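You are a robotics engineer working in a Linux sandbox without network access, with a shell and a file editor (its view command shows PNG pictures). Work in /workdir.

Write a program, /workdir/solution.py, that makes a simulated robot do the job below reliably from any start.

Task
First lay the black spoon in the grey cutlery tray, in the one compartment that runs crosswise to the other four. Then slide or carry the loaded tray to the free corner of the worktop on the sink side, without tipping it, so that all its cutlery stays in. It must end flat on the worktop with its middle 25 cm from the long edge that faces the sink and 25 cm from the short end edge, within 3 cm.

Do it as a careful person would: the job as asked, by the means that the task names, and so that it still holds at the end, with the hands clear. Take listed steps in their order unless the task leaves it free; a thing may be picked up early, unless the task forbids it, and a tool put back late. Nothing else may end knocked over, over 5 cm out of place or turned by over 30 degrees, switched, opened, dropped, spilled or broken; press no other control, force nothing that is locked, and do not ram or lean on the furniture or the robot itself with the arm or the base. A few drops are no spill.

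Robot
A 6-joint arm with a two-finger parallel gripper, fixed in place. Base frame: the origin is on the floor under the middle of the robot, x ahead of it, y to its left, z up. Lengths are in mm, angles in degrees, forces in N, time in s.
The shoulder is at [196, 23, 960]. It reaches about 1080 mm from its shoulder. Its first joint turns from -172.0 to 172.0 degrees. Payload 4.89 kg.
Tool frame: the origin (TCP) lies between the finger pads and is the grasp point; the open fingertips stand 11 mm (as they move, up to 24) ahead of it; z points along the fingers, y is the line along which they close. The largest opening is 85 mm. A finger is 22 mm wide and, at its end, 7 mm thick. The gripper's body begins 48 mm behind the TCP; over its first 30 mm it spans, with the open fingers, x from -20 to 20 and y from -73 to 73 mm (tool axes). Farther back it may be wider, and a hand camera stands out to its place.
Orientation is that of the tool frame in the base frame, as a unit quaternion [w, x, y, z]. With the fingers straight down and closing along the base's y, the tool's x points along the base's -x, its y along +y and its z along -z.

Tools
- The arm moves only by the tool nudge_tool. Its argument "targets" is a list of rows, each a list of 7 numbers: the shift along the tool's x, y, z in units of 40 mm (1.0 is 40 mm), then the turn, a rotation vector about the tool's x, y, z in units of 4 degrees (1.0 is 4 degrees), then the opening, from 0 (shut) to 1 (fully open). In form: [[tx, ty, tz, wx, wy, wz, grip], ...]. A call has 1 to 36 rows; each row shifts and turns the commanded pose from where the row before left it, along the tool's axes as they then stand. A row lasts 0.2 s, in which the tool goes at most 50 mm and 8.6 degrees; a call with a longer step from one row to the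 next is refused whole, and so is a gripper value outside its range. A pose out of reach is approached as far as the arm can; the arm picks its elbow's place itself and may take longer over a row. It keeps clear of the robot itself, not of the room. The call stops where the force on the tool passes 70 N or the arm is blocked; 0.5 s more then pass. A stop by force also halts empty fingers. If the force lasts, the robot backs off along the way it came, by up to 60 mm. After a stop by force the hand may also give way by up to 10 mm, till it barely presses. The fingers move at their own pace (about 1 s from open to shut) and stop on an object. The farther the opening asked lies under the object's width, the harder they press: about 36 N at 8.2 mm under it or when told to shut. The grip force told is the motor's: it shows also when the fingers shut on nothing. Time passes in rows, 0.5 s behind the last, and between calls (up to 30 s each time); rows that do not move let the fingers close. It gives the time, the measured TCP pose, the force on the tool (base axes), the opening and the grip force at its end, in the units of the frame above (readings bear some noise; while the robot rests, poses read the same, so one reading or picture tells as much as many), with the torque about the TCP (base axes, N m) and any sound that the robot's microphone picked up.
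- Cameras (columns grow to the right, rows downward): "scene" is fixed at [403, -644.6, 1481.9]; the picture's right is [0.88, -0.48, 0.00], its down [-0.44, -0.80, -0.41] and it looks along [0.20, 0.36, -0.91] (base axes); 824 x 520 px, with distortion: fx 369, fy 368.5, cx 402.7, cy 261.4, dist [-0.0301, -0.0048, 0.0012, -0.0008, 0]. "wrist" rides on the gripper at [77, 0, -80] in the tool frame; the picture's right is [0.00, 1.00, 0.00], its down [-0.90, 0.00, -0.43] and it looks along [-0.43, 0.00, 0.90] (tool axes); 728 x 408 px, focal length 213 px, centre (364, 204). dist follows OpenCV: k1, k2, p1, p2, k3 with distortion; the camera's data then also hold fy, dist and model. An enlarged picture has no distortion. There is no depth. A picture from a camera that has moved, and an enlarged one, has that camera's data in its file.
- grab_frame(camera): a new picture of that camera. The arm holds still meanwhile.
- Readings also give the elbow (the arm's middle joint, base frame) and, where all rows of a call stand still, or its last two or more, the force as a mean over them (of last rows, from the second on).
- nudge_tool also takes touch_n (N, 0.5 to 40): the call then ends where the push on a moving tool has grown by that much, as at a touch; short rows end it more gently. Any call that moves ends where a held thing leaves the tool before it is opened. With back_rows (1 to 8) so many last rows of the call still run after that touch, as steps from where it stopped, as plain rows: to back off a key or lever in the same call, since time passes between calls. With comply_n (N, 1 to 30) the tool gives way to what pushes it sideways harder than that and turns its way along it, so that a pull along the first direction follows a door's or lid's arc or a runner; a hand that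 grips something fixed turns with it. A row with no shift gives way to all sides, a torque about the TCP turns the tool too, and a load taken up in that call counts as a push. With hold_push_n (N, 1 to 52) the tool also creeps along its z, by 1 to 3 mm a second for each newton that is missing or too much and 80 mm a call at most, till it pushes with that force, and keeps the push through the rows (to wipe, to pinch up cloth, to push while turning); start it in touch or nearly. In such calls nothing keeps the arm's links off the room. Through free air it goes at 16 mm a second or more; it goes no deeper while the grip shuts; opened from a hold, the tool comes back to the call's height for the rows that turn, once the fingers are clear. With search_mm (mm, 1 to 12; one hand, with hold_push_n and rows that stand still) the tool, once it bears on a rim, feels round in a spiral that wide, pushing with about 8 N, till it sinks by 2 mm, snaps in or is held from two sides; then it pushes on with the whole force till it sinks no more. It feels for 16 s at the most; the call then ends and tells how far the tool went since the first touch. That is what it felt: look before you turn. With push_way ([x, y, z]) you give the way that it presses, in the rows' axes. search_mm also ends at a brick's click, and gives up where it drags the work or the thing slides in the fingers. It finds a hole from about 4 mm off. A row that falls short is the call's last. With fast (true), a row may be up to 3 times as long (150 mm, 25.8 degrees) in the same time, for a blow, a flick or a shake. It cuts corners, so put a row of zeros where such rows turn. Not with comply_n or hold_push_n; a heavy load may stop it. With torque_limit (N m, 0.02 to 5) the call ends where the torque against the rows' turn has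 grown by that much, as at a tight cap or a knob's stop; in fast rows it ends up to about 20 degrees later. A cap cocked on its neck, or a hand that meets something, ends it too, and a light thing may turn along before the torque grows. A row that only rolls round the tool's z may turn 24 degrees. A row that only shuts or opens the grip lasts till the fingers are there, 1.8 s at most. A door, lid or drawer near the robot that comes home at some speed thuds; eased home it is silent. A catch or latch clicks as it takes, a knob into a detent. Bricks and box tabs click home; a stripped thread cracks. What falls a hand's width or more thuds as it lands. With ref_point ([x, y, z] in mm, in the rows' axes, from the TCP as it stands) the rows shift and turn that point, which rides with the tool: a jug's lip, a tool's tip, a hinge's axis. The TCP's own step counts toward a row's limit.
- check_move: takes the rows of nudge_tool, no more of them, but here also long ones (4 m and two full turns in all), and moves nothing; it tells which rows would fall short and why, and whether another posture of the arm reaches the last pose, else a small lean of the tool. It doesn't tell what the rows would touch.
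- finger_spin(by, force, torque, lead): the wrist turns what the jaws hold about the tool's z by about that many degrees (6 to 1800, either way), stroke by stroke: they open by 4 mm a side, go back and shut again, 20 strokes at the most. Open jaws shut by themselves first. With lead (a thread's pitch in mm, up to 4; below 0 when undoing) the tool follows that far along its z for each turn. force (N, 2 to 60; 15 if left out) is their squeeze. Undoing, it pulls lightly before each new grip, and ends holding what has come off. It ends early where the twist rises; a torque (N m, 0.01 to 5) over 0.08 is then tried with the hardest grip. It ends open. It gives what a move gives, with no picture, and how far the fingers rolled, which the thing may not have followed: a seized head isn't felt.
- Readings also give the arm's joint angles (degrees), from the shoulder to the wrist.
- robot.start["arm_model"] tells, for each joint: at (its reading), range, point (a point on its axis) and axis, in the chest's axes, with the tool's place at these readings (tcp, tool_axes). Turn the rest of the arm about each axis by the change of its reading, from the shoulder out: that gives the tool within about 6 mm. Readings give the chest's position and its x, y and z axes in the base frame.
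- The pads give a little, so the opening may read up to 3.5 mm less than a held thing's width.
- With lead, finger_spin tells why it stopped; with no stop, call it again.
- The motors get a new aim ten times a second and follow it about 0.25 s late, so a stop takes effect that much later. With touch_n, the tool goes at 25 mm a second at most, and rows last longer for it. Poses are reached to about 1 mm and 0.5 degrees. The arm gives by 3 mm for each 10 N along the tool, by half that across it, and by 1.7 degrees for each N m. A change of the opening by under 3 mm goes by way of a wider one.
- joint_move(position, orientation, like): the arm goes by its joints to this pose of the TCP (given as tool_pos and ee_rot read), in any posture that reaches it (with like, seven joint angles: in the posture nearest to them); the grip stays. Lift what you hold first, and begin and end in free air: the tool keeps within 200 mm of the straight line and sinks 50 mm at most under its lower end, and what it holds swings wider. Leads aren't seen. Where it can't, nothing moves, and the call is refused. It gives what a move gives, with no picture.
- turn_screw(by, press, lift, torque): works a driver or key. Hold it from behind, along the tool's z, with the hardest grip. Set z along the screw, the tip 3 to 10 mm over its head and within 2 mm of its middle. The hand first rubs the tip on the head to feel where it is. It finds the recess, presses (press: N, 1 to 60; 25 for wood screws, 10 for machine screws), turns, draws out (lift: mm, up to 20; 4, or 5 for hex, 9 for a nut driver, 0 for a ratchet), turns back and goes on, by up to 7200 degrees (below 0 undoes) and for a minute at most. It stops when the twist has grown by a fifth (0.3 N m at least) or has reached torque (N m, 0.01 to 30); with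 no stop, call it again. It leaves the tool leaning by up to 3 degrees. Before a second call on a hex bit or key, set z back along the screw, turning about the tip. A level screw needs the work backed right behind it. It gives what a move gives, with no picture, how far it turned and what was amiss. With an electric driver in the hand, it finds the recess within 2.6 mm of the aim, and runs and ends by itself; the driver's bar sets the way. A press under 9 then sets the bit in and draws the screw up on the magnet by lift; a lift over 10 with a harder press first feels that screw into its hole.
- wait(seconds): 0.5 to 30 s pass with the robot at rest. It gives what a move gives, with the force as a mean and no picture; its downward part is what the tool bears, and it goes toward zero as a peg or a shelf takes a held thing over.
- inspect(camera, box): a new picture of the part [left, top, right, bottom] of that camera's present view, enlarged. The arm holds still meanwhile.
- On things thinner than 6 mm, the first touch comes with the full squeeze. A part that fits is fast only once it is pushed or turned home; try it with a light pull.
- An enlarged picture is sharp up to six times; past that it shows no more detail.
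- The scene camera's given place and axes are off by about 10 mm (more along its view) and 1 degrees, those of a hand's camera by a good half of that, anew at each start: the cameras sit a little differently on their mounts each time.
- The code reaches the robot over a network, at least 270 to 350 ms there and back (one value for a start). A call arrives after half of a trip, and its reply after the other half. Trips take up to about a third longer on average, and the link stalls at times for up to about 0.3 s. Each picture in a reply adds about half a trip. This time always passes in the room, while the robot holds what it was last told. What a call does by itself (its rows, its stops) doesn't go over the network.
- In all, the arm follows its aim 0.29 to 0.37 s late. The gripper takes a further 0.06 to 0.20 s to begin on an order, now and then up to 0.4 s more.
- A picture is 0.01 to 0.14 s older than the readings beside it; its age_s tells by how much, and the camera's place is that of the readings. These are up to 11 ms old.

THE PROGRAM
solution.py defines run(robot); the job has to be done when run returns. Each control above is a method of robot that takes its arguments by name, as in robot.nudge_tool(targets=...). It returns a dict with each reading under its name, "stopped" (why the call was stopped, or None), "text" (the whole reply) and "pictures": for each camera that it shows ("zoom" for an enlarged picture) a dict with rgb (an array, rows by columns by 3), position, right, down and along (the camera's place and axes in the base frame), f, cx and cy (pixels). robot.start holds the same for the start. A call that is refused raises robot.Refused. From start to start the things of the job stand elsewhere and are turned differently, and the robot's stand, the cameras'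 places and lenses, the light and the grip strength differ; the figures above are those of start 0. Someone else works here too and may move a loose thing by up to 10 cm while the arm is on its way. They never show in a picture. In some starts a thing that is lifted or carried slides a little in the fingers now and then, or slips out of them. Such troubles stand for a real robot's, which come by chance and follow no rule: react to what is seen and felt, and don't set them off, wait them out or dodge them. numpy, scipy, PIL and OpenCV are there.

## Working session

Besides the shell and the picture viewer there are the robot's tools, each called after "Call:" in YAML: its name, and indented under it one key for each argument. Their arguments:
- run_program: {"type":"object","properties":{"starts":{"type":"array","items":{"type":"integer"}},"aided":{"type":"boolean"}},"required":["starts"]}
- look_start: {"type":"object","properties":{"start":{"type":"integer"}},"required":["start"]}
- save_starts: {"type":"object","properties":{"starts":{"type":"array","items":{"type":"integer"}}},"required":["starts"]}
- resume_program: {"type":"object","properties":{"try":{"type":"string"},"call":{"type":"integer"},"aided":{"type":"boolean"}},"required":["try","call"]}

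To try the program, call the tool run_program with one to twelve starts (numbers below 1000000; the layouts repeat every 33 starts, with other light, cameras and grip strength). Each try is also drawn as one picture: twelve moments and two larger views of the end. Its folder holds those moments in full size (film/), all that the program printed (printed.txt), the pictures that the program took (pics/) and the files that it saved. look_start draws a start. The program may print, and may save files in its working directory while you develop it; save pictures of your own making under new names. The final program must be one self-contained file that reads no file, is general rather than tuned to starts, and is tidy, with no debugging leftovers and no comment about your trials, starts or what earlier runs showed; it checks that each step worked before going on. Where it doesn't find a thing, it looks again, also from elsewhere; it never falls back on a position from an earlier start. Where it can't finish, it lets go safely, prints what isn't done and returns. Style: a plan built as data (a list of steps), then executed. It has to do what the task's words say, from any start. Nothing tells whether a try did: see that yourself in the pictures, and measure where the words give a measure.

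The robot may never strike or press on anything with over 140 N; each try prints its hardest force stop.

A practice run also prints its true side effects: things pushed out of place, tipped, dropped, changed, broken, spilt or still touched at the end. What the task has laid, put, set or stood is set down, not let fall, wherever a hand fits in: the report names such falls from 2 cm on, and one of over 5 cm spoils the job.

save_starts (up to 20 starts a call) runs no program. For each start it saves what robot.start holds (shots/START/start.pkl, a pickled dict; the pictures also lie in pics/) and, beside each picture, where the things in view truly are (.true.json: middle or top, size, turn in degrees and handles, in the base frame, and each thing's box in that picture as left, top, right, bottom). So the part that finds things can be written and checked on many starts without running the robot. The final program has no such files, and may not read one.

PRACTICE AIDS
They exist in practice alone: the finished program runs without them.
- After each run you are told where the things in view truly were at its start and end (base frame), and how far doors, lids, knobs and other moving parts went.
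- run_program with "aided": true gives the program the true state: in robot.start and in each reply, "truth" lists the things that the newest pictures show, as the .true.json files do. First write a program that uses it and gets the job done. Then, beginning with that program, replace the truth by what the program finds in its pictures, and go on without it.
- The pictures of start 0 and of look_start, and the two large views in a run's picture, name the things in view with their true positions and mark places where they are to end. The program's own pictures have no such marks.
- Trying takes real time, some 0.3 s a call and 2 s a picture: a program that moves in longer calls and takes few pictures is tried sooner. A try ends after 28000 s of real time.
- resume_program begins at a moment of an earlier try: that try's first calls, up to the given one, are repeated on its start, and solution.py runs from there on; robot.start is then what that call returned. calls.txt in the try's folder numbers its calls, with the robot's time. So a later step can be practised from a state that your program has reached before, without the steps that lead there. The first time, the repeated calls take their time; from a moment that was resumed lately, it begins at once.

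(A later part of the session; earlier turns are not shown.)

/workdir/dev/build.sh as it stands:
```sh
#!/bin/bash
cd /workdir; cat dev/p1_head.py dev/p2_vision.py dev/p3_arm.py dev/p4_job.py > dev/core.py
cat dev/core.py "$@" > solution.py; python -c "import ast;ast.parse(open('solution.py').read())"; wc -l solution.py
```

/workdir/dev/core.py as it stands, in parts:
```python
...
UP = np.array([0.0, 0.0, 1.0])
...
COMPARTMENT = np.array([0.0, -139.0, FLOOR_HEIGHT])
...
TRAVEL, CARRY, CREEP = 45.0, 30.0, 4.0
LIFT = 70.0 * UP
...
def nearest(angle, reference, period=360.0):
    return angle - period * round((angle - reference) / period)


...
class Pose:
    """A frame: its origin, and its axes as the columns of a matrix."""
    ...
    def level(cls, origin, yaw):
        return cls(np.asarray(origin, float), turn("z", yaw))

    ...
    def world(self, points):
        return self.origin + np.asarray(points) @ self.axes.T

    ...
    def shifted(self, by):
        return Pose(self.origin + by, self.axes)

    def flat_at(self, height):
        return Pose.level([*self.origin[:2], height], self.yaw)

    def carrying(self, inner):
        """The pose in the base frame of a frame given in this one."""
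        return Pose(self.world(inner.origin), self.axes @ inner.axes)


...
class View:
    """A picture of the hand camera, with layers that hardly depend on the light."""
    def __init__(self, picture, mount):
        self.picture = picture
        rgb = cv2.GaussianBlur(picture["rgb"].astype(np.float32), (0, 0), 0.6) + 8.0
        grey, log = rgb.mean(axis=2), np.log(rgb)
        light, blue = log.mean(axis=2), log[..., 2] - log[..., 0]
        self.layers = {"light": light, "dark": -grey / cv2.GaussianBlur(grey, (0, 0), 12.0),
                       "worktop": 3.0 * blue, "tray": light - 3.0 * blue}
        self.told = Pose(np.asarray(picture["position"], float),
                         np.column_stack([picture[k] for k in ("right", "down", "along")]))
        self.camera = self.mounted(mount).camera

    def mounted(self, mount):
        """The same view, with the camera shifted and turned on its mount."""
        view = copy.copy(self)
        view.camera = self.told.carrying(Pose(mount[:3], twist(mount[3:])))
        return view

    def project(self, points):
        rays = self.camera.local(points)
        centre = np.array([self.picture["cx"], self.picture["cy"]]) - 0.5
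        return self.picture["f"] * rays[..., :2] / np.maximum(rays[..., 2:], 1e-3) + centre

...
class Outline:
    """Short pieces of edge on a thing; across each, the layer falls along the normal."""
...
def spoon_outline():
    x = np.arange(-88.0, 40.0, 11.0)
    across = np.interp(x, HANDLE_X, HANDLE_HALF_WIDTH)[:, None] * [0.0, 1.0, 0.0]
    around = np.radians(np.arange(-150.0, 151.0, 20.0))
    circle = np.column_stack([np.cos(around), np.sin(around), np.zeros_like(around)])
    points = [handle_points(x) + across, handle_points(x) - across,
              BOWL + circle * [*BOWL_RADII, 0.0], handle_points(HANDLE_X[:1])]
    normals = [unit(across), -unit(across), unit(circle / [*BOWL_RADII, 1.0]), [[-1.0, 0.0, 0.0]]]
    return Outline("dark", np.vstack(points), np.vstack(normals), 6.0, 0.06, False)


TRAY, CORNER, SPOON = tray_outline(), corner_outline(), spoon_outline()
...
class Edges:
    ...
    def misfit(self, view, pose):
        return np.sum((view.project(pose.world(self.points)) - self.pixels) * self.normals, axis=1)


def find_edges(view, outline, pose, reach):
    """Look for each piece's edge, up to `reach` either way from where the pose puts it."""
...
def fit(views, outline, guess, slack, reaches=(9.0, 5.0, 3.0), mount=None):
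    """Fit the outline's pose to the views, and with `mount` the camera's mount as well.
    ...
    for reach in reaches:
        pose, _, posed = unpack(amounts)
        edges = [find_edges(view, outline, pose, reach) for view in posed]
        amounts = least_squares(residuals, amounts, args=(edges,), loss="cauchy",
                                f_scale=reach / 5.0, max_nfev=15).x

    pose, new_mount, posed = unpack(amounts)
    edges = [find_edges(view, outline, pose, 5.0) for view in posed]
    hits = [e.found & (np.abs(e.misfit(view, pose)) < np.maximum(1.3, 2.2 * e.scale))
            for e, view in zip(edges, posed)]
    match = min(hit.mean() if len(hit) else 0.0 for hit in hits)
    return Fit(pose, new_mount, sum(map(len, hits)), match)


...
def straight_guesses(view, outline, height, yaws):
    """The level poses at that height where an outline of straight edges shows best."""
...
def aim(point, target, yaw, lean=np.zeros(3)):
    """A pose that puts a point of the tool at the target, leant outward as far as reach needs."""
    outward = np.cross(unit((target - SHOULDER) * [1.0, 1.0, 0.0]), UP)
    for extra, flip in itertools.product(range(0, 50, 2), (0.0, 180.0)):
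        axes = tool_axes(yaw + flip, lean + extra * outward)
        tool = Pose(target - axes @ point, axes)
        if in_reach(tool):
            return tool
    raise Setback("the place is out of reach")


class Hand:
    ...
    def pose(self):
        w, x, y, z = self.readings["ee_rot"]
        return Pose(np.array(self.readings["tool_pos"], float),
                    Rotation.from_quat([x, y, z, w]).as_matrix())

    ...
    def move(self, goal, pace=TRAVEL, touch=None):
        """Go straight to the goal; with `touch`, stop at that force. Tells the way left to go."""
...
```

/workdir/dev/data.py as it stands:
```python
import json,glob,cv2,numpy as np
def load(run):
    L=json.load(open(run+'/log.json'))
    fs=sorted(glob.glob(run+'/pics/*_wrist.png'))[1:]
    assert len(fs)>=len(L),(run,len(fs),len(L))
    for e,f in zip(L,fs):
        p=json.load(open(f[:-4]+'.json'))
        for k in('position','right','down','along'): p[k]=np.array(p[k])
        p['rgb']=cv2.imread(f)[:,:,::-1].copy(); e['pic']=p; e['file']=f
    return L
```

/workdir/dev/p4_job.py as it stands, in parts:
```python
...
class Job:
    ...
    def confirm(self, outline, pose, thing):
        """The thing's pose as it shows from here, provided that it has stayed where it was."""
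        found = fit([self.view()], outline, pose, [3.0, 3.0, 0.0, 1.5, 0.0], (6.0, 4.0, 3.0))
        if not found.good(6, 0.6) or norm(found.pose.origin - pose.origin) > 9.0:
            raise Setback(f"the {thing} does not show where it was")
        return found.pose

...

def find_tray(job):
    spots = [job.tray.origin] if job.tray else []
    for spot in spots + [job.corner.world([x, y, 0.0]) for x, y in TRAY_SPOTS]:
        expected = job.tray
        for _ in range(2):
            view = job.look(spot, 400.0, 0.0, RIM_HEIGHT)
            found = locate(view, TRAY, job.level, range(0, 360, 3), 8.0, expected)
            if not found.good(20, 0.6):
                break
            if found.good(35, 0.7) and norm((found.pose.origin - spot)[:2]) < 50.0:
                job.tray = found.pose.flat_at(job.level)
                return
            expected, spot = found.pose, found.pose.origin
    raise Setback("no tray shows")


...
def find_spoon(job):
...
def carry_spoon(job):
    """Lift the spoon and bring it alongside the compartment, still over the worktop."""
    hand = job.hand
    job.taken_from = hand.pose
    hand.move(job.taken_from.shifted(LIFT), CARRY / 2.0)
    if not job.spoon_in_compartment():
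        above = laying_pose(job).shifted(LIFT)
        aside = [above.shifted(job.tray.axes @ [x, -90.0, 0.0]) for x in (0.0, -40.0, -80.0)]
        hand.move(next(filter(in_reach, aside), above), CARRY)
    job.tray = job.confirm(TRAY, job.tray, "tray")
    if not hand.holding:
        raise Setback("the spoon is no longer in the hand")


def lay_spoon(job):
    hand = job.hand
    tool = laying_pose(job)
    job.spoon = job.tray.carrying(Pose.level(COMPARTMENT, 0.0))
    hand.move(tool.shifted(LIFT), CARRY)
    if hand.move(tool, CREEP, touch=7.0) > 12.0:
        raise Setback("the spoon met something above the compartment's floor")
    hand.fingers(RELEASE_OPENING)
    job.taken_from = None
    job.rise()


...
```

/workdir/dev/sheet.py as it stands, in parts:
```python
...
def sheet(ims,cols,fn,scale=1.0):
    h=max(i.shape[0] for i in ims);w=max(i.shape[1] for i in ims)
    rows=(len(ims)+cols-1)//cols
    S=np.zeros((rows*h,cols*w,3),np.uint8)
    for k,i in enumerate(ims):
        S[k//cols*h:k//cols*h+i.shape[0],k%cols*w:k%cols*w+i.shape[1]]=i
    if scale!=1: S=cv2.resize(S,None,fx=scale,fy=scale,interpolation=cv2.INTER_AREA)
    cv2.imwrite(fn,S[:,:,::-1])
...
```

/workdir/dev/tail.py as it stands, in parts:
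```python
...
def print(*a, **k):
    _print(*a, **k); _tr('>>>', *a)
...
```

Call:
run_program:
  starts: [0,19]
  aided: true

```text
start 0: the program crashed; ended at 0 s after 0 calls; force stops 0; side effects: none; picture: runs/009_start0/film.png
truly, at the start (base frame, mm): black spoon middle [549.0, -566.0, 925.0], turned 11.0 degrees; tray top [672.0, -422.0, 918.0], turned 180.0 degrees; cutlery tray middle [672.0, -284.0, 939.0], turned 180.0 degrees; peninsula worktop top [815.0, -420.0, 914.0], turned 180.0 degrees
truly, at the end (base frame, mm): black spoon middle [549.0, -566.0, 925.0], turned 11.0 degrees; tray top [672.0, -422.0, 918.0], turned 180.0 degrees; cutlery tray middle [672.0, -284.0, 939.0], turned 180.0 degrees; peninsula worktop top [815.0, -420.0, 914.0], turned 180.0 degrees
('trace.txt', 'a') as f: print(*a, file=f)
                                      ~~~~~^^^^^^^^^^^^
  File "solution.py", line 921, in print
    _print(*a, **k); _tr('>>>', *a)
                     ~~~^^^^^^^^^^^
  File "solution.py", line 918, in _tr
    with open('trace.txt', 'a') as f: print(*a, file=f)
                                      ~~~~~^^^^^^^^^^^^
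  File "solution.py", line 921, in print
    _print(*a, **k); _tr('>>>', *a)
                     ~~~^^^^^^^^^^^
  File "solution.py", line 918, in _tr
    with open('trace.txt', 'a') as f: print(*a, file=f)
                                      ~~~~~^^^^^^^^^^^^
  File "solution.py", line 921, in print
    _print(*a, **k); _tr('>>>', *a)
                     ~~~^^^^^^^^^^^
  File "solution.py", line 918, in _tr
    with open('trace.txt', 'a') as f: print(*a, file=f)
                                      ~~~~~^^^^^^^^^^^^
  File "solution.py", line 921, in print
    _print(*a, **k); _tr('>>>', *a)
                     ~~~^^^^^^^^^^^
  File "solution.py", line 918, in _tr
    with open('trace.txt', 'a') as f: print(*a, file=f)
                                      ~~~~~^^^^^^^^^^^^
  File "solution.py", line 921, in print
    _print(*a, **k); _tr('>>>', *a)
                     ~~~^^^^^^^^^^^
  File "solution.py", line 918, in _tr
    with open('trace.txt', 'a') as f: print(*a, file=f)
                                      ~~~~~^^^^^^^^^^^^
  File "solution.py", line 921, in print
    _print(*a, **k); _tr('>>>', *a)
                     ~~~^^^^^^^^^^^
  File "solution.py", line 918, in _tr
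    with open('trace.txt', 'a') as f: print(*a, file=f)
                                      ~~~~~^^^^^^^^^^^^
  File "solution.py", line 921, in print
    _print(*a, **k); _tr('>>>', *a)
                     ~~~^^^^^^^^^^^
  File "solution.py", line 918, in _tr
    with open('trace.txt', 'a') as f: print(*a, file=f)
                                      ~~~~~^^^^^^^^^^^^
  File "solution.py", line 921, in print
    _print(*a, **k); _tr('>>>', *a)
                     ~~~^^^^^^^^^^^
  File "solution.py", line 918, in _tr
    with open('trace.txt', 'a') as f: print(*a, file=f)
                                      ~~~~~^^^^^^^^^^^^
  File "solution.py", line 921, in print
    _print(*a, **k); _tr('>>>', *a)
                     ~~~^^^^^^^^^^^
  File "solution.py", line 918, in _tr
    with open('trace.txt', 'a') as f: print(*a, file=f)
         ~~~~^^^^^^^^^^^^^^^^^^
RecursionError: maximum recursion depth exceeded

start 19: the program crashed; ended at 0 s after 0 calls; force stops 0; side effects: none; picture: runs/009_start19/film.png
truly, at the start (base frame, mm): black spoon middle [702.0, -730.0, 925.0], turned -21.0 degrees; tray top [767.0, -452.0, 918.0], turned 180.0 degrees; cutlery tray middle [767.0, -314.0, 939.0], turned 180.0 degrees; peninsula worktop top [815.0, -470.0, 914.0], turned 180.0 degrees; fork middle [749.0, -281.0, 929.0], turned 90.0 degrees; dessert spoon middle [801.0, -281.0, 927.0], turned 90.0 degrees
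truly, at the end (base frame, mm): black spoon middle [702.0, -730.0, 925.0], turned -21.0 degrees; tray top [767.0, -452.0, 918.0], turned 180.0 degrees; cutlery tray middle [767.0, -314.0, 939.0], turned 180.0 degrees; peninsula worktop top [815.0, -470.0, 914.0], turned 180.0 degrees; fork middle [749.0, -281.0, 929.0], turned 90.0 degrees; dessert spoon middle [801.0, -281.0, 927.0], turned 90.0 degrees
('trace.txt', 'a') as f: print(*a, file=f)
                                      ~~~~~^^^^^^^^^^^^
  File "solution.py", line 921, in print
    _print(*a, **k); _tr('>>>', *a)
                     ~~~^^^^^^^^^^^
  File "solution.py", line 918, in _tr
    with open('trace.txt', 'a') as f: print(*a, file=f)
                                      ~~~~~^^^^^^^^^^^^
  File "solution.py", line 921, in print
    _print(*a, **k); _tr('>>>', *a)
                     ~~~^^^^^^^^^^^
  File "solution.py", line 918, in _tr
    with open('trace.txt', 'a') as f: print(*a, file=f)
                                      ~~~~~^^^^^^^^^^^^
  File "solution.py", line 921, in print
    _print(*a, **k); _tr('>>>', *a)
                     ~~~^^^^^^^^^^^
  File "solution.py", line 918, in _tr
    with open('trace.txt', 'a') as f: print(*a, file=f)
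                                      ~~~~~^^^^^^^^^^^^
  File "solution.py", line 921, in print
    _print(*a, **k); _tr('>>>', *a)
                     ~~~^^^^^^^^^^^
  File "solution.py", line 918, in _tr
    with open('trace.txt', 'a') as f: print(*a, file=f)
                                      ~~~~~^^^^^^^^^^^^
  File "solution.py", line 921, in print
    _print(*a, **k); _tr('>>>', *a)
                     ~~~^^^^^^^^^^^
  File "solution.py", line 918, in _tr
    with open('trace.txt', 'a') as f: print(*a, file=f)
                                      ~~~~~^^^^^^^^^^^^
  File "solution.py", line 921, in print
    _print(*a, **k); _tr('>>>', *a)
                     ~~~^^^^^^^^^^^
  File "solution.py", line 918, in _tr
    with open('trace.txt', 'a') as f: print(*a, file=f)
                                      ~~~~~^^^^^^^^^^^^
  File "solution.py", line 921, in print
    _print(*a, **k); _tr('>>>', *a)
                     ~~~^^^^^^^^^^^
  File "solution.py", line 918, in _tr
    with open('trace.txt', 'a') as f: print(*a, file=f)
                                      ~~~~~^^^^^^^^^^^^
  File "solution.py", line 921, in print
    _print(*a, **k); _tr('>>>', *a)
                     ~~~^^^^^^^^^^^
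  File "solution.py", line 918, in _tr
    with open('trace.txt', 'a') as f: print(*a, file=f)
                                      ~~~~~^^^^^^^^^^^^
  File "solution.py", line 921, in print
    _print(*a, **k); _tr('>>>', *a)
                     ~~~^^^^^^^^^^^
  File "solution.py", line 918, in _tr
    with open('trace.txt', 'a') as f: print(*a, file=f)
         ~~~~^^^^^^^^^^^^^^^^^^
RecursionError: maximum recursion depth exceeded
```

```bash
cd /workdir; sed -i "s/as f: print(\*a, file=f)/as f: _print(*a, file=f)/" dev/tail.py; dev/build.sh dev/tail.py
```

```text
973 solution.py
```

Call:
run_program:
  starts: [0]
  aided: true

```text
start 0: the program ran to its end; ended at 238 s after 88 calls; force stops 0; side effects: none; picture: runs/010_start0/film.png
truly, at the start (base frame, mm): black spoon middle [549.0, -566.0, 925.0], turned 11.0 degrees; tray top [672.0, -422.0, 918.0], turned 180.0 degrees; cutlery tray middle [672.0, -284.0, 939.0], turned 180.0 degrees; peninsula worktop top [815.0, -420.0, 914.0], turned 180.0 degrees
truly, at the end (base frame, mm): black spoon middle [644.0, -39.0, 929.0], turned -1.0 degrees; tray top [646.0, -37.0, 918.0], turned -180.0 degrees; cutlery tray middle [646.0, 101.0, 939.0], turned -180.0 degrees; peninsula worktop top [815.0, -420.0, 914.0], turned 180.0 degrees; fork middle [628.0, 134.0, 929.0], turned 90.0 degrees; dessert spoon middle [680.0, 134.0, 927.0], turned 90.0 degrees; fork middle [596.0, 134.0, 929.0], turned 90.0 degrees; kitchen scale tare button middle [954.0, 185.0, 933.0], slid to -0.0 (shut 0.0, open 2.0); plastic board middle [1040.0, -130.0, 919.0], turned -88.0 degrees
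truly, parts that move: kitchen scale tare button slides from 0 (shut) to 2 (open) mm: -0 at the start, -0 to -0 on the way, -0 at the end
Could not calibrate the hand camera: the views of the tray do not agree
The tray's middle is 247 mm from the long edge and 249 mm from the end edge.
Done: the spoon lies in the crosswise compartment and the tray stands at the corner.
```

```bash
cd /workdir; cat runs/010_start0/trace.txt
```

```text
find the worktop's free corner t 0.0
   #0 locate corner [ -2.1   4.3 -14.   -0.5] 14 1.0
feel the worktop's height t 4.9
   move [526.9 233.2 864. ] err [ 0.1  2.1 74. ] F [0.4, 0.1, 0.5] w 0.0 t 16.0 stopped in row 13: the force on the tool
    level 914.000095999712
find the tray t 18.6
   #1 locate tray [-2.1  3.1 -3.5 -0.3] 50 0.86
calibrate the hand camera t 24.6
   #5 calibrate tray [-2.  -0.   0.   0.1] 162 0.68 shift 3.1 [ 1.   0.  -2.7 -0.2  0.3 -0.3]
>>> Could not calibrate the hand camera: the views of the tray do not agree
find the tray t 42.1
   #6 locate tray [-2.1  2.9 -3.5 -0.3] 50 0.86
calibrate the hand camera t 50.6
   #10 calibrate tray [-2.1  0.1  0.   0.1] 161 0.76 shift 2.8 [ 1.  -0.6 -2.8 -0.3  0.3 -0.3]
measure the corner t 69.0
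   #11 locate corner [-2.5 -1.   0.   0. ] 14 1.0
measure the tray t 73.6
   #12 locate tray [-2.4  0.1 -1.3  0.2] 50 0.86
find the spoon t 83.3
   #13 sight (array([-1.3, -0.3,  0. ,  0.2,  0. ]), 0.9)
   #15 measure_spoon spoon [-1.2 -0.1 -2.3  0.   0. ] 82 0.93 shift 3.1 
   #15 measure_spoon spoon [-1.2 -0.1 -2.2  0.   0. ] 82 0.93 shift 26.2 
   #15 measure_spoon spoon [-1.6 -0.5  0.   0.   0. ] 82 0.93 shift 0.6 
choose a grip on the spoon t 100.3
    Grasp(along=5.0, tip_height=8.0, opening=30.0, pitch=0, roll=0.0, flip=0.0)
grip the spoon t 100.3
   #16 confirm spoon [-0.6 -0.3  0.   0.1  0. ] 21 1.0 shift 1.1 
   move [ 553.3 -565.3  946. ] err [-0.7  0.1  0.7] F [-0.3, 0.1, -0.6] w 29.8 t 115.5 
   #17 confirm spoon [-0.7 -0.9  0.  -0.1  0. ] 15 1.0 shift 0.6 
    width 6.3
carry the spoon to the tray t 118.2
   #18 confirm tray [-2.1 -1.3  0.  -0.9] 8 0.88 shift 1.4 
lay the spoon in the compartment t 123.0
   move [ 672.6 -424.4  950. ] err [0.7 0.2 0.7] F [0.1, -0.4, 0.2] w 6.3 t 130.6 
see the spoon in the compartment t 134.8
   #19 locate tray [-2.6 -0.  -1.3  0.2] 50 0.88
   #20 sight (array([-1.5,  0.6, -4. , -0.2,  0. ]), 1.09)
   #22 measure_spoon spoon [-1.6  0.2 -1.   0.   0. ] 82 0.93 shift 3.1 
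   #22 measure_spoon spoon [-2.2  0.2 -0.8  0.   0. ] 82 0.93 shift 20.4 
   #22 measure_spoon spoon [-2.6  0.2  0.  -0.   0. ] 82 0.93 shift 0.9 
look at the tray again t 152.9
   #23 locate tray [-2.5  0.4 -1.2  0.1] 50 0.88
grip the tray t 160.8
   #24 confirm tray [-1.1 -0.2  0.   0.4] 16 0.94 shift 1.5 
   move [ 671.  -294.2  970. ] err [ 0.1 -0.8 -0. ] F [0.5, 0.4, -0.4] w 25.9 t 180.6 
    width 3.8
slide the tray to the corner t 182.8
   move [ 647.7 -295.2  969.1] err [-0.1  0.3 -0.1] F [1.8, -0.8, -0.8] w 3.8 t 185.4 
   move [647.6  88.  969.1] err [-1.5  1.9 -0.2] F [-0.5, -2.0, -0.5] w 3.8 t 208.0 
see the tray in its place t 212.1
   #25 locate tray [-1.9 -0.6  0.3  0.2] 50 0.98
>>> The tray's middle is 247 mm from the long edge and 249 mm from the end edge.
see the spoon still in the compartment t 215.9
   #26 locate tray [-2.  -0.6  0.2  0.2] 50 1.0
   #27 sight None
   #28 sight (array([-1. ,  2.4, -4. ,  0.3,  0. ]), 0.93)
   #30 measure_spoon spoon [-2.3 -0.2 -1.9  0.   0. ] 82 0.95 shift 2.2 
   #30 measure_spoon spoon [-2.4 -0.2 -1.9  0.   0. ] 82 0.95 shift 21.2 
   #30 measure_spoon spoon [-3.4 -0.4  0.   0.   0. ] 82 0.93 shift 1.1 
>>> Done: the spoon lies in the crosswise compartment and the tray stands at the corner.
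```

```bash
cd /workdir; cat > dev/ov.py <<'E'
"""overlay: ov.py run outline cols scale idx..."""
import sys; sys.path.insert(0,'dev')
from core import *
from data import load; from sheet import sheet
def truth_pose(e,name):
    T=e['truth']
    if name=='tray': t=T['cutlery tray']; return Pose.level([*t['centre'][:2],914],t['yaw']-180)
    if name=='spoon': t=T['black spoon']; return Pose.level([*t['centre'][:2],t['foot_top_z'][0]],t['yaw'])
    w=T['peninsula worktop']['top']; return Pose.level([w[0]-415,w[1]+770,914],0)
def overlay(v,o,pose,S=2,layer=False):
    im=v.picture['rgb'][:240]
    if layer:
        l=v.layers[o.layer][:240]; lo,hi=np.percentile(l,[2,99]); im=np.dstack([np.uint8(np.clip((l-lo)/(hi-lo),0,1)*255)]*3)
    im=cv2.resize(im,None,fx=S,fy=S,interpolation=cv2.INTER_CUBIC)
    e=find_edges(v,o,pose,5.); m=e.misfit(v,pose); hit=e.found&(np.abs(m)<np.maximum(1.3,2.2*e.scale))
    for p,q,h,f in zip(v.project(pose.world(e.points)),e.pixels,hit,e.found):
        P=tuple(np.int32(np.round((p+.5)*S-.5))); Q=tuple(np.int32(np.round((q+.5)*S-.5)))
        cv2.circle(im,P,2,(0,255,0) if h else (255,0,0) if f else (255,0,255),-1)
        if f and not h: cv2.circle(im,Q,2,(255,255,0),-1)
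    return im
if __name__=='__main__':
    L=load('runs/'+sys.argv[1]); o=dict(tray=TRAY,spoon=SPOON,corner=CORNER)[sys.argv[2]]; ims=[]
    for i in sys.argv[5:]:
        e=L[int(i)]; v=View(e['pic'],np.array(L[-1]['mount'])); f=fit([v],o,truth_pose(e,sys.argv[2]),[5,5,0,2,0],(4,3))
        print(i,e['name'],f.seen,round(f.match,2))
        ims+=[overlay(v,o,f.pose)[:,300:1156],overlay(v,o,f.pose,layer=True)[:,300:1156]]
    sheet(ims,int(sys.argv[3]),'dev/m.png',float(sys.argv[4]))
E
python dev/ov.py 010_start0 tray 2 1 2 3 4 5
```

```text
2 calibrate 50 0.86
3 calibrate 40 0.82
4 calibrate 30 1.0
5 calibrate 41 0.88
```

View /workdir/dev/m.png

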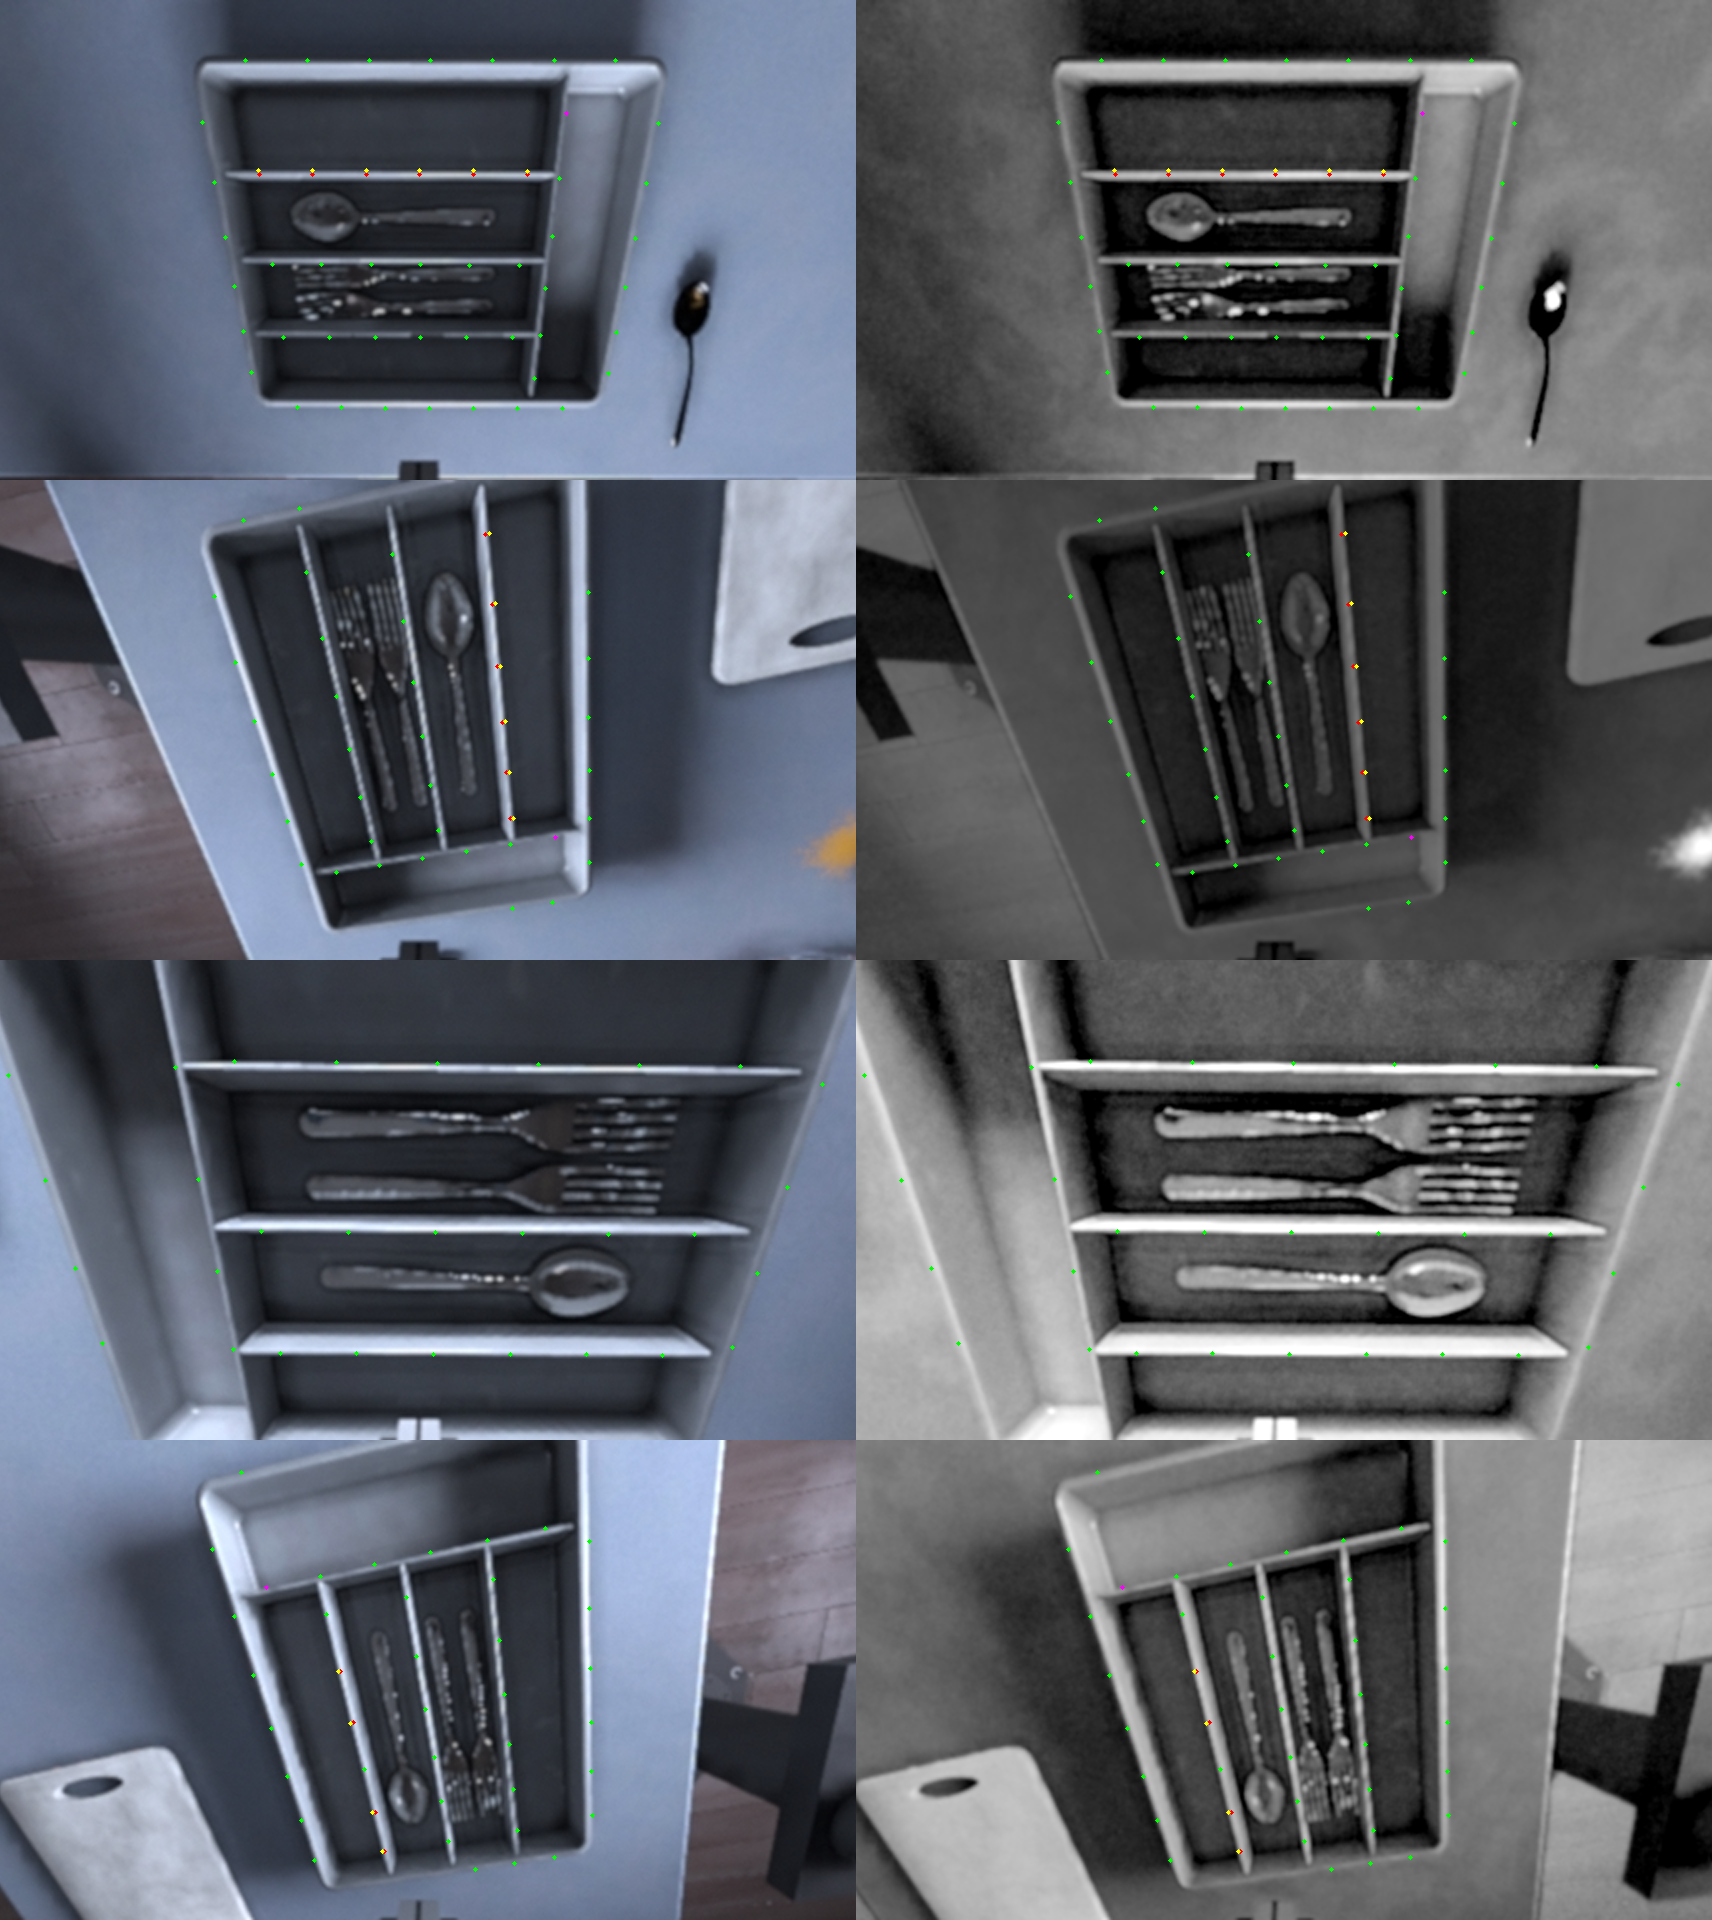

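```bash
cd /workdir; cat > dev/t_layer.py <<'E'
import sys,glob; sys.path.insert(0,'dev')
import core; from core import *
from data import load; from ov import truth_pose
np.set_printoptions(precision=1,suppress=True,linewidth=170)
def variants(pic):
    rgb=cv2.GaussianBlur(pic['rgb'].astype(np.float32),(0,0),0.6)+8; grey=rgb.mean(2); log=np.log(rgb); light=log.mean(2); blue=log[...,2]-log[...,0]
    b=cv2.GaussianBlur(grey,(0,0),12.); b5=cv2.GaussianBlur(grey,(0,0),5.)
    return dict(log=light-3*blue, lin=grey/b-3*blue, lin5=grey/b5-3*blue, linall=(grey-3*(rgb[...,2]-rgb[...,0]))/b, linall2=(grey-2*(rgb[...,2]-rgb[...,0]))/b)
res={}
for run in ['runs/006_start0','runs/010_start0']+sorted(glob.glob('runs/007_*')):
    L=load(run); C=[e for e in L if e['name']=='cal'][:4] or L[2:6]; tp=truth_pose(C[0],'tray')
    V=[View(e['pic'],np.zeros(6)) for e in C]; var=[variants(e['pic']) for e in C]
    line=run[5:].ljust(12)
    for k in var[0]:
        for v,x in zip(V,var): v.layers['tray']=x[k]
        g=fit(V[:1],TRAY,tp,[30,30,8,5,0]).pose.flat_at(914)
        f=fit(V,TRAY,g,[20,20,0,3,0],(14,9,5,3),np.zeros(6))
        e=np.r_[(f.pose.origin-tp.origin)[:2],nearest(f.pose.yaw-tp.yaw,0)]
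        res.setdefault(k,[]).append([*e,f.match]); line+=' | %5.1f %5.1f %4.1f %.2f'%(*e,f.match)
    print(line)
for k,r in res.items(): r=np.array(r); print(k,np.round(r.mean(0)*[1,1,1,100],1),r.std(0),round(r[:,3].min(),2))
E
python dev/t_layer.py
```

```text
006_start0   |  -2.0   0.2  0.1 0.82 |  -1.9   0.2  0.1 0.97 |  -1.9   0.1  0.2 0.98 |  -1.6   0.3 -0.1 0.93 |  -1.7   0.3 -0.1 0.95
010_start0   |  -2.0  -0.0  0.1 0.68 |  -1.9   0.0  0.0 0.98 |  -1.9   0.0  0.1 1.00 |  -1.5   0.2  0.1 0.94 |  -1.7   0.1  0.0 0.97
007_start1   |  -0.4  -0.5 -0.1 0.98 |  -0.5  -0.4 -0.2 0.93 |  -0.4  -0.4 -0.2 0.95 |  -0.5  -0.5 -0.0 0.88 |  -0.6  -0.5  0.5 0.88
007_start10  |  -0.2   0.3 -0.6 0.90 |  -0.3   0.4 -0.5 0.88 |  -0.3   0.4 -0.5 0.88 |  -0.3   0.4 -0.4 0.88 |  -0.3   0.4 -0.4 0.85
007_start15  |  -0.6  -0.2 -0.5 0.92 |  -0.8  -0.3 -0.6 0.92 |  -0.8  -0.3 -0.5 0.90 |  -0.8  -0.3 -0.7 0.90 |  -0.9  -0.3 -0.7 0.90
007_start17  |  -2.1  -0.6  0.3 0.84 |  -2.4  -0.5  0.2 0.84 |  -2.3  -0.6  0.2 0.83 |  -2.4  -0.5 -0.0 0.82 |  -2.4  -0.5  0.2 0.83
007_start19  |  -0.9  -0.9 -0.2 0.90 |  -1.3  -0.8 -0.6 0.90 |  -1.3  -0.8 -0.4 0.90 |  -1.2  -0.9 -0.4 0.93 |  -1.3  -0.8 -0.6 0.95
007_start2   |  -1.6  -1.7  0.2 0.95 |  -1.5  -1.6  0.1 0.91 |  -1.5  -1.6  0.2 0.95 |  -1.4  -1.7  0.1 0.93 |  -1.5  -1.7  0.2 0.93
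007_start22  |  -0.2   0.4 -0.2 0.98 |  -0.2   0.5 -0.2 0.90 |  -0.2   0.4 -0.1 0.93 |  -0.1   0.5 -0.2 0.90 |  -0.2   0.4 -0.1 0.90
007_start3   |   0.4   0.2 -0.3 0.94 |   0.2   0.2 -0.0 0.90 |   0.3   0.2 -0.1 0.90 |   0.3   0.2 -0.0 0.88 |   0.1   0.2  0.1 0.88
007_start4   |  -1.8  -0.9 -0.5 0.98 |  -1.7  -0.8 -0.5 0.83 |  -1.7  -0.8 -0.5 0.83 |  -1.7  -0.7 -0.3 0.83 |  -1.7  -0.8 -0.4 0.81
007_start7   |  -0.5  -0.2 -0.1 0.88 |  -0.5  -0.3 -0.4 0.85 |  -0.5  -0.3 -0.4 0.85 |  -0.5  -0.3 -0.4 0.85 |  -0.5  -0.3 -0.5 0.85
log [-1.  -0.3 -0.2 89.6] [0.8 0.6 0.3 0.1] 0.68
lin [-1.1 -0.3 -0.2 90.1] [0.8 0.6 0.3 0. ] 0.83
lin5 [-1.  -0.3 -0.2 90.8] [0.8 0.6 0.3 0.1] 0.83
linall [-1.  -0.3 -0.2 88.9] [0.7 0.6 0.2 0. ] 0.82
linall2 [-1.1 -0.3 -0.2 89.2] [0.7 0.6 0.3 0.1] 0.81
```

```bash
cd /workdir; python - <<'E'
s=open('dev/p2_vision.py').read()
s=s.replace('''        light, blue = log.mean(axis=2), log[..., 2] - log[..., 0]
        self.layers = {"light": light, "dark": -grey / cv2.GaussianBlur(grey, (0, 0), 12.0),
                       "worktop": 3.0 * blue, "tray": light - 3.0 * blue}
''','''        bright = grey / cv2.GaussianBlur(grey, (0, 0), 8.0)
        blue = 3.0 * (log[..., 2] - log[..., 0])
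        self.layers = {"light": log.mean(axis=2), "spoon": -bright, "worktop": blue,
                       "tray": bright - blue}
''').replace('Outline("dark"','Outline("spoon"')
open('dev/p2_vision.py','w').write(s)
E
dev/build.sh dev/tail.py; cat > dev/t_res.py <<'E'
import sys,glob; sys.path.insert(0,'dev')
import core; from core import *
from data import load; from ov import truth_pose
res={}
for run in ['runs/006_start0']+sorted(glob.glob('runs/007_*')):
    L=load(run); C=[e for e in L if e['name']=='cal'][:4]; tp=truth_pose(C[0],'tray')
    V=[View(e['pic'],np.zeros(6)) for e in C]
    g=fit(V[:1],TRAY,tp,[30,30,8,5,0]).pose.flat_at(914)
    f=fit(V,TRAY,g,[20,20,0,3,0],(14,9,5,3),np.zeros(6))
    for v in V:
        v=v.mounted(f.mount); e=find_edges(v,TRAY,f.pose,5.)
        for p,px,fo,sc in zip(e.points,e.pixels,e.found,e.scale):
            i=np.argmin(norm(TRAY.points-p,axis=1)); n=TRAY.normals[i]
            a=v.project(f.pose.world(p)); d=v.project(f.pose.world(p+n))-a
            t=v.project(f.pose.world(p+np.cross(UP,n)))-a
            off=np.linalg.solve(np.c_[d,t],px-a)[0]
            ax=int(abs(n[1])); res.setdefault((ax,float(p[ax]),int(n[ax])),[]).append(off if fo else np.nan)
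for k in sorted(res):
    r=np.array(res[k]); print(k,len(r),'notfound %.2f'%np.isnan(r).mean(),np.round(np.nanpercentile(r,[10,50,90]),1))
E
python dev/t_res.py
```

```text
974 solution.py
(0, -145.0, -1) 214 notfound 0.00 [-0.2  0.1  0.3]
(0, -69.9, -1) 240 notfound 0.00 [-0.6 -0.1  0.3]
(0, -66.1, 1) 30 notfound 0.00 [-0.7 -0.3  0.1]
(0, -1.9, -1) 36 notfound 0.00 [-0.3  0.   0.4]
(0, 1.9, 1) 240 notfound 0.00 [-0.9 -0.   0.6]
(0, 69.9, 1) 262 notfound 0.00 [-0.4  0.2  1. ]
(0, 145.0, 1) 220 notfound 0.00 [-3.5 -2.4  0.8]
(1, -180.0, -1) 153 notfound 0.00 [-0.5  0.2  1. ]
(1, -107.4, -1) 237 notfound 0.02 [-0.5 -0.   0.4]
(1, 180.0, 1) 143 notfound 0.00 [-0.3  0.1  0.6]
```

```bash
cd /workdir; python - <<'E'
s=open('dev/p2_vision.py').read()
s=s.replace("np.maximum(1.3, 2.2 * e.scale)","np.maximum(1.6, 2.8 * e.scale)")
open('dev/p2_vision.py','w').write(s)
s=open('dev/p3_arm.py').read()
s=s.replace("for extra, flip in itertools.product(range(0, 50, 2), (0.0, 180.0)):","for flip, extra in itertools.product((0.0, 180.0), range(0, 50, 2)):")
open('dev/p3_arm.py','w').write(s)
s=open('dev/p4_job.py').read()
s=s.replace('''    job.spoon = job.tray.carrying(Pose.level(COMPARTMENT, 0.0))
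    hand.move(tool.shifted(LIFT), CARRY)''','''    hand.move(tool.shifted(LIFT), CARRY)''')
s=s.replace('''    find_tray(job)
    find_spoon(job)
''','''    find_tray(job)
    job.spoon = job.tray.carrying(Pose.level(COMPARTMENT, 0.0))
    find_spoon(job)
''')
s=s.replace('''    job.tray = job.confirm(TRAY, job.tray, "tray")
    if not hand.holding:''','''    job.confirm(TRAY, job.tray, "tray")
    if not hand.holding:''')
open('dev/p4_job.py','w').write(s)
E
dev/build.sh dev/tail.py; cat > dev/t_loc.py <<'E'
import sys,glob,time; sys.path.insert(0,'dev')
import core; from core import *
from data import load; from ov import truth_pose
for run in ['runs/006_start0']+sorted(glob.glob('runs/007_*')):
    L=load(run); C=L[:3]+L[-1:]; line=run[5:].ljust(12)
    for e in C:
        tp=truth_pose(e if e is L[-1] else L[2],'tray'); v=View(e['pic'],np.zeros(6))
        fs=[fit([v],TRAY,g,[30,30,8,5,0]) for g in straight_guesses(v,TRAY,914,range(0,360,3))]
        ok=lambda f:norm((f.pose.origin-tp.origin)[:2])<17 and abs(nearest(f.pose.yaw-tp.yaw,0))<3
        for grp in ([f for f in fs if ok(f)],[f for f in fs if not ok(f)]):
            b=max(grp,key=lambda f:f.score,default=None); line+=' %2d %.2f'%(b.seen,b.match) if b else ' -- ----'
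        line+=' |'
    print(line)
E
time python dev/t_loc.py
```

```text
974 solution.py
006_start0   19 1.00 28 0.75 | 45 0.98 44 0.84 | 50 0.98 50 0.84 | 50 1.00 50 0.84 |
007_start1   32 1.00 31 0.90 | 31 0.97 40 0.72 | 50 1.00 50 0.84 | 50 1.00 50 0.84 |
007_start10  22 1.00 22 0.82 | 43 1.00 43 0.84 | 50 1.00 50 0.84 | 50 1.00 50 0.86 |
007_start15  19 1.00 28 0.82 | 49 1.00 49 0.86 | 50 0.98 50 0.86 | 50 0.92 50 0.80 |
007_start17  10 1.00 10 0.90 | 50 1.00 50 0.84 | 50 0.98 50 0.82 | 50 1.00 50 0.84 |
007_start19  -- ---- 10 1.00 | 45 0.98 36 0.94 | 50 0.98 41 0.93 | 50 1.00 50 0.86 |
007_start2   50 1.00 40 0.95 | 25 0.80 37 0.57 | 50 1.00 50 0.84 | 50 1.00 50 0.84 |
007_start22  23 1.00 22 0.82 | 43 0.98 42 0.81 | 50 0.98 50 0.84 | 50 0.98 50 0.84 |
007_start3   38 1.00 38 0.92 | 31 0.90 31 0.81 | 50 0.92 50 0.84 | 50 1.00 50 0.84 |
007_start4   22 1.00 28 0.89 | 43 1.00 43 0.84 | 50 1.00 50 0.84 | 50 1.00 50 0.88 |
007_start7   50 1.00 50 0.84 | 17 0.94 25 0.64 | 50 1.00 50 0.84 | 50 1.00 50 0.84 |
real	2m57.250s
user	2m56.443s
sys	0m0.435s
```

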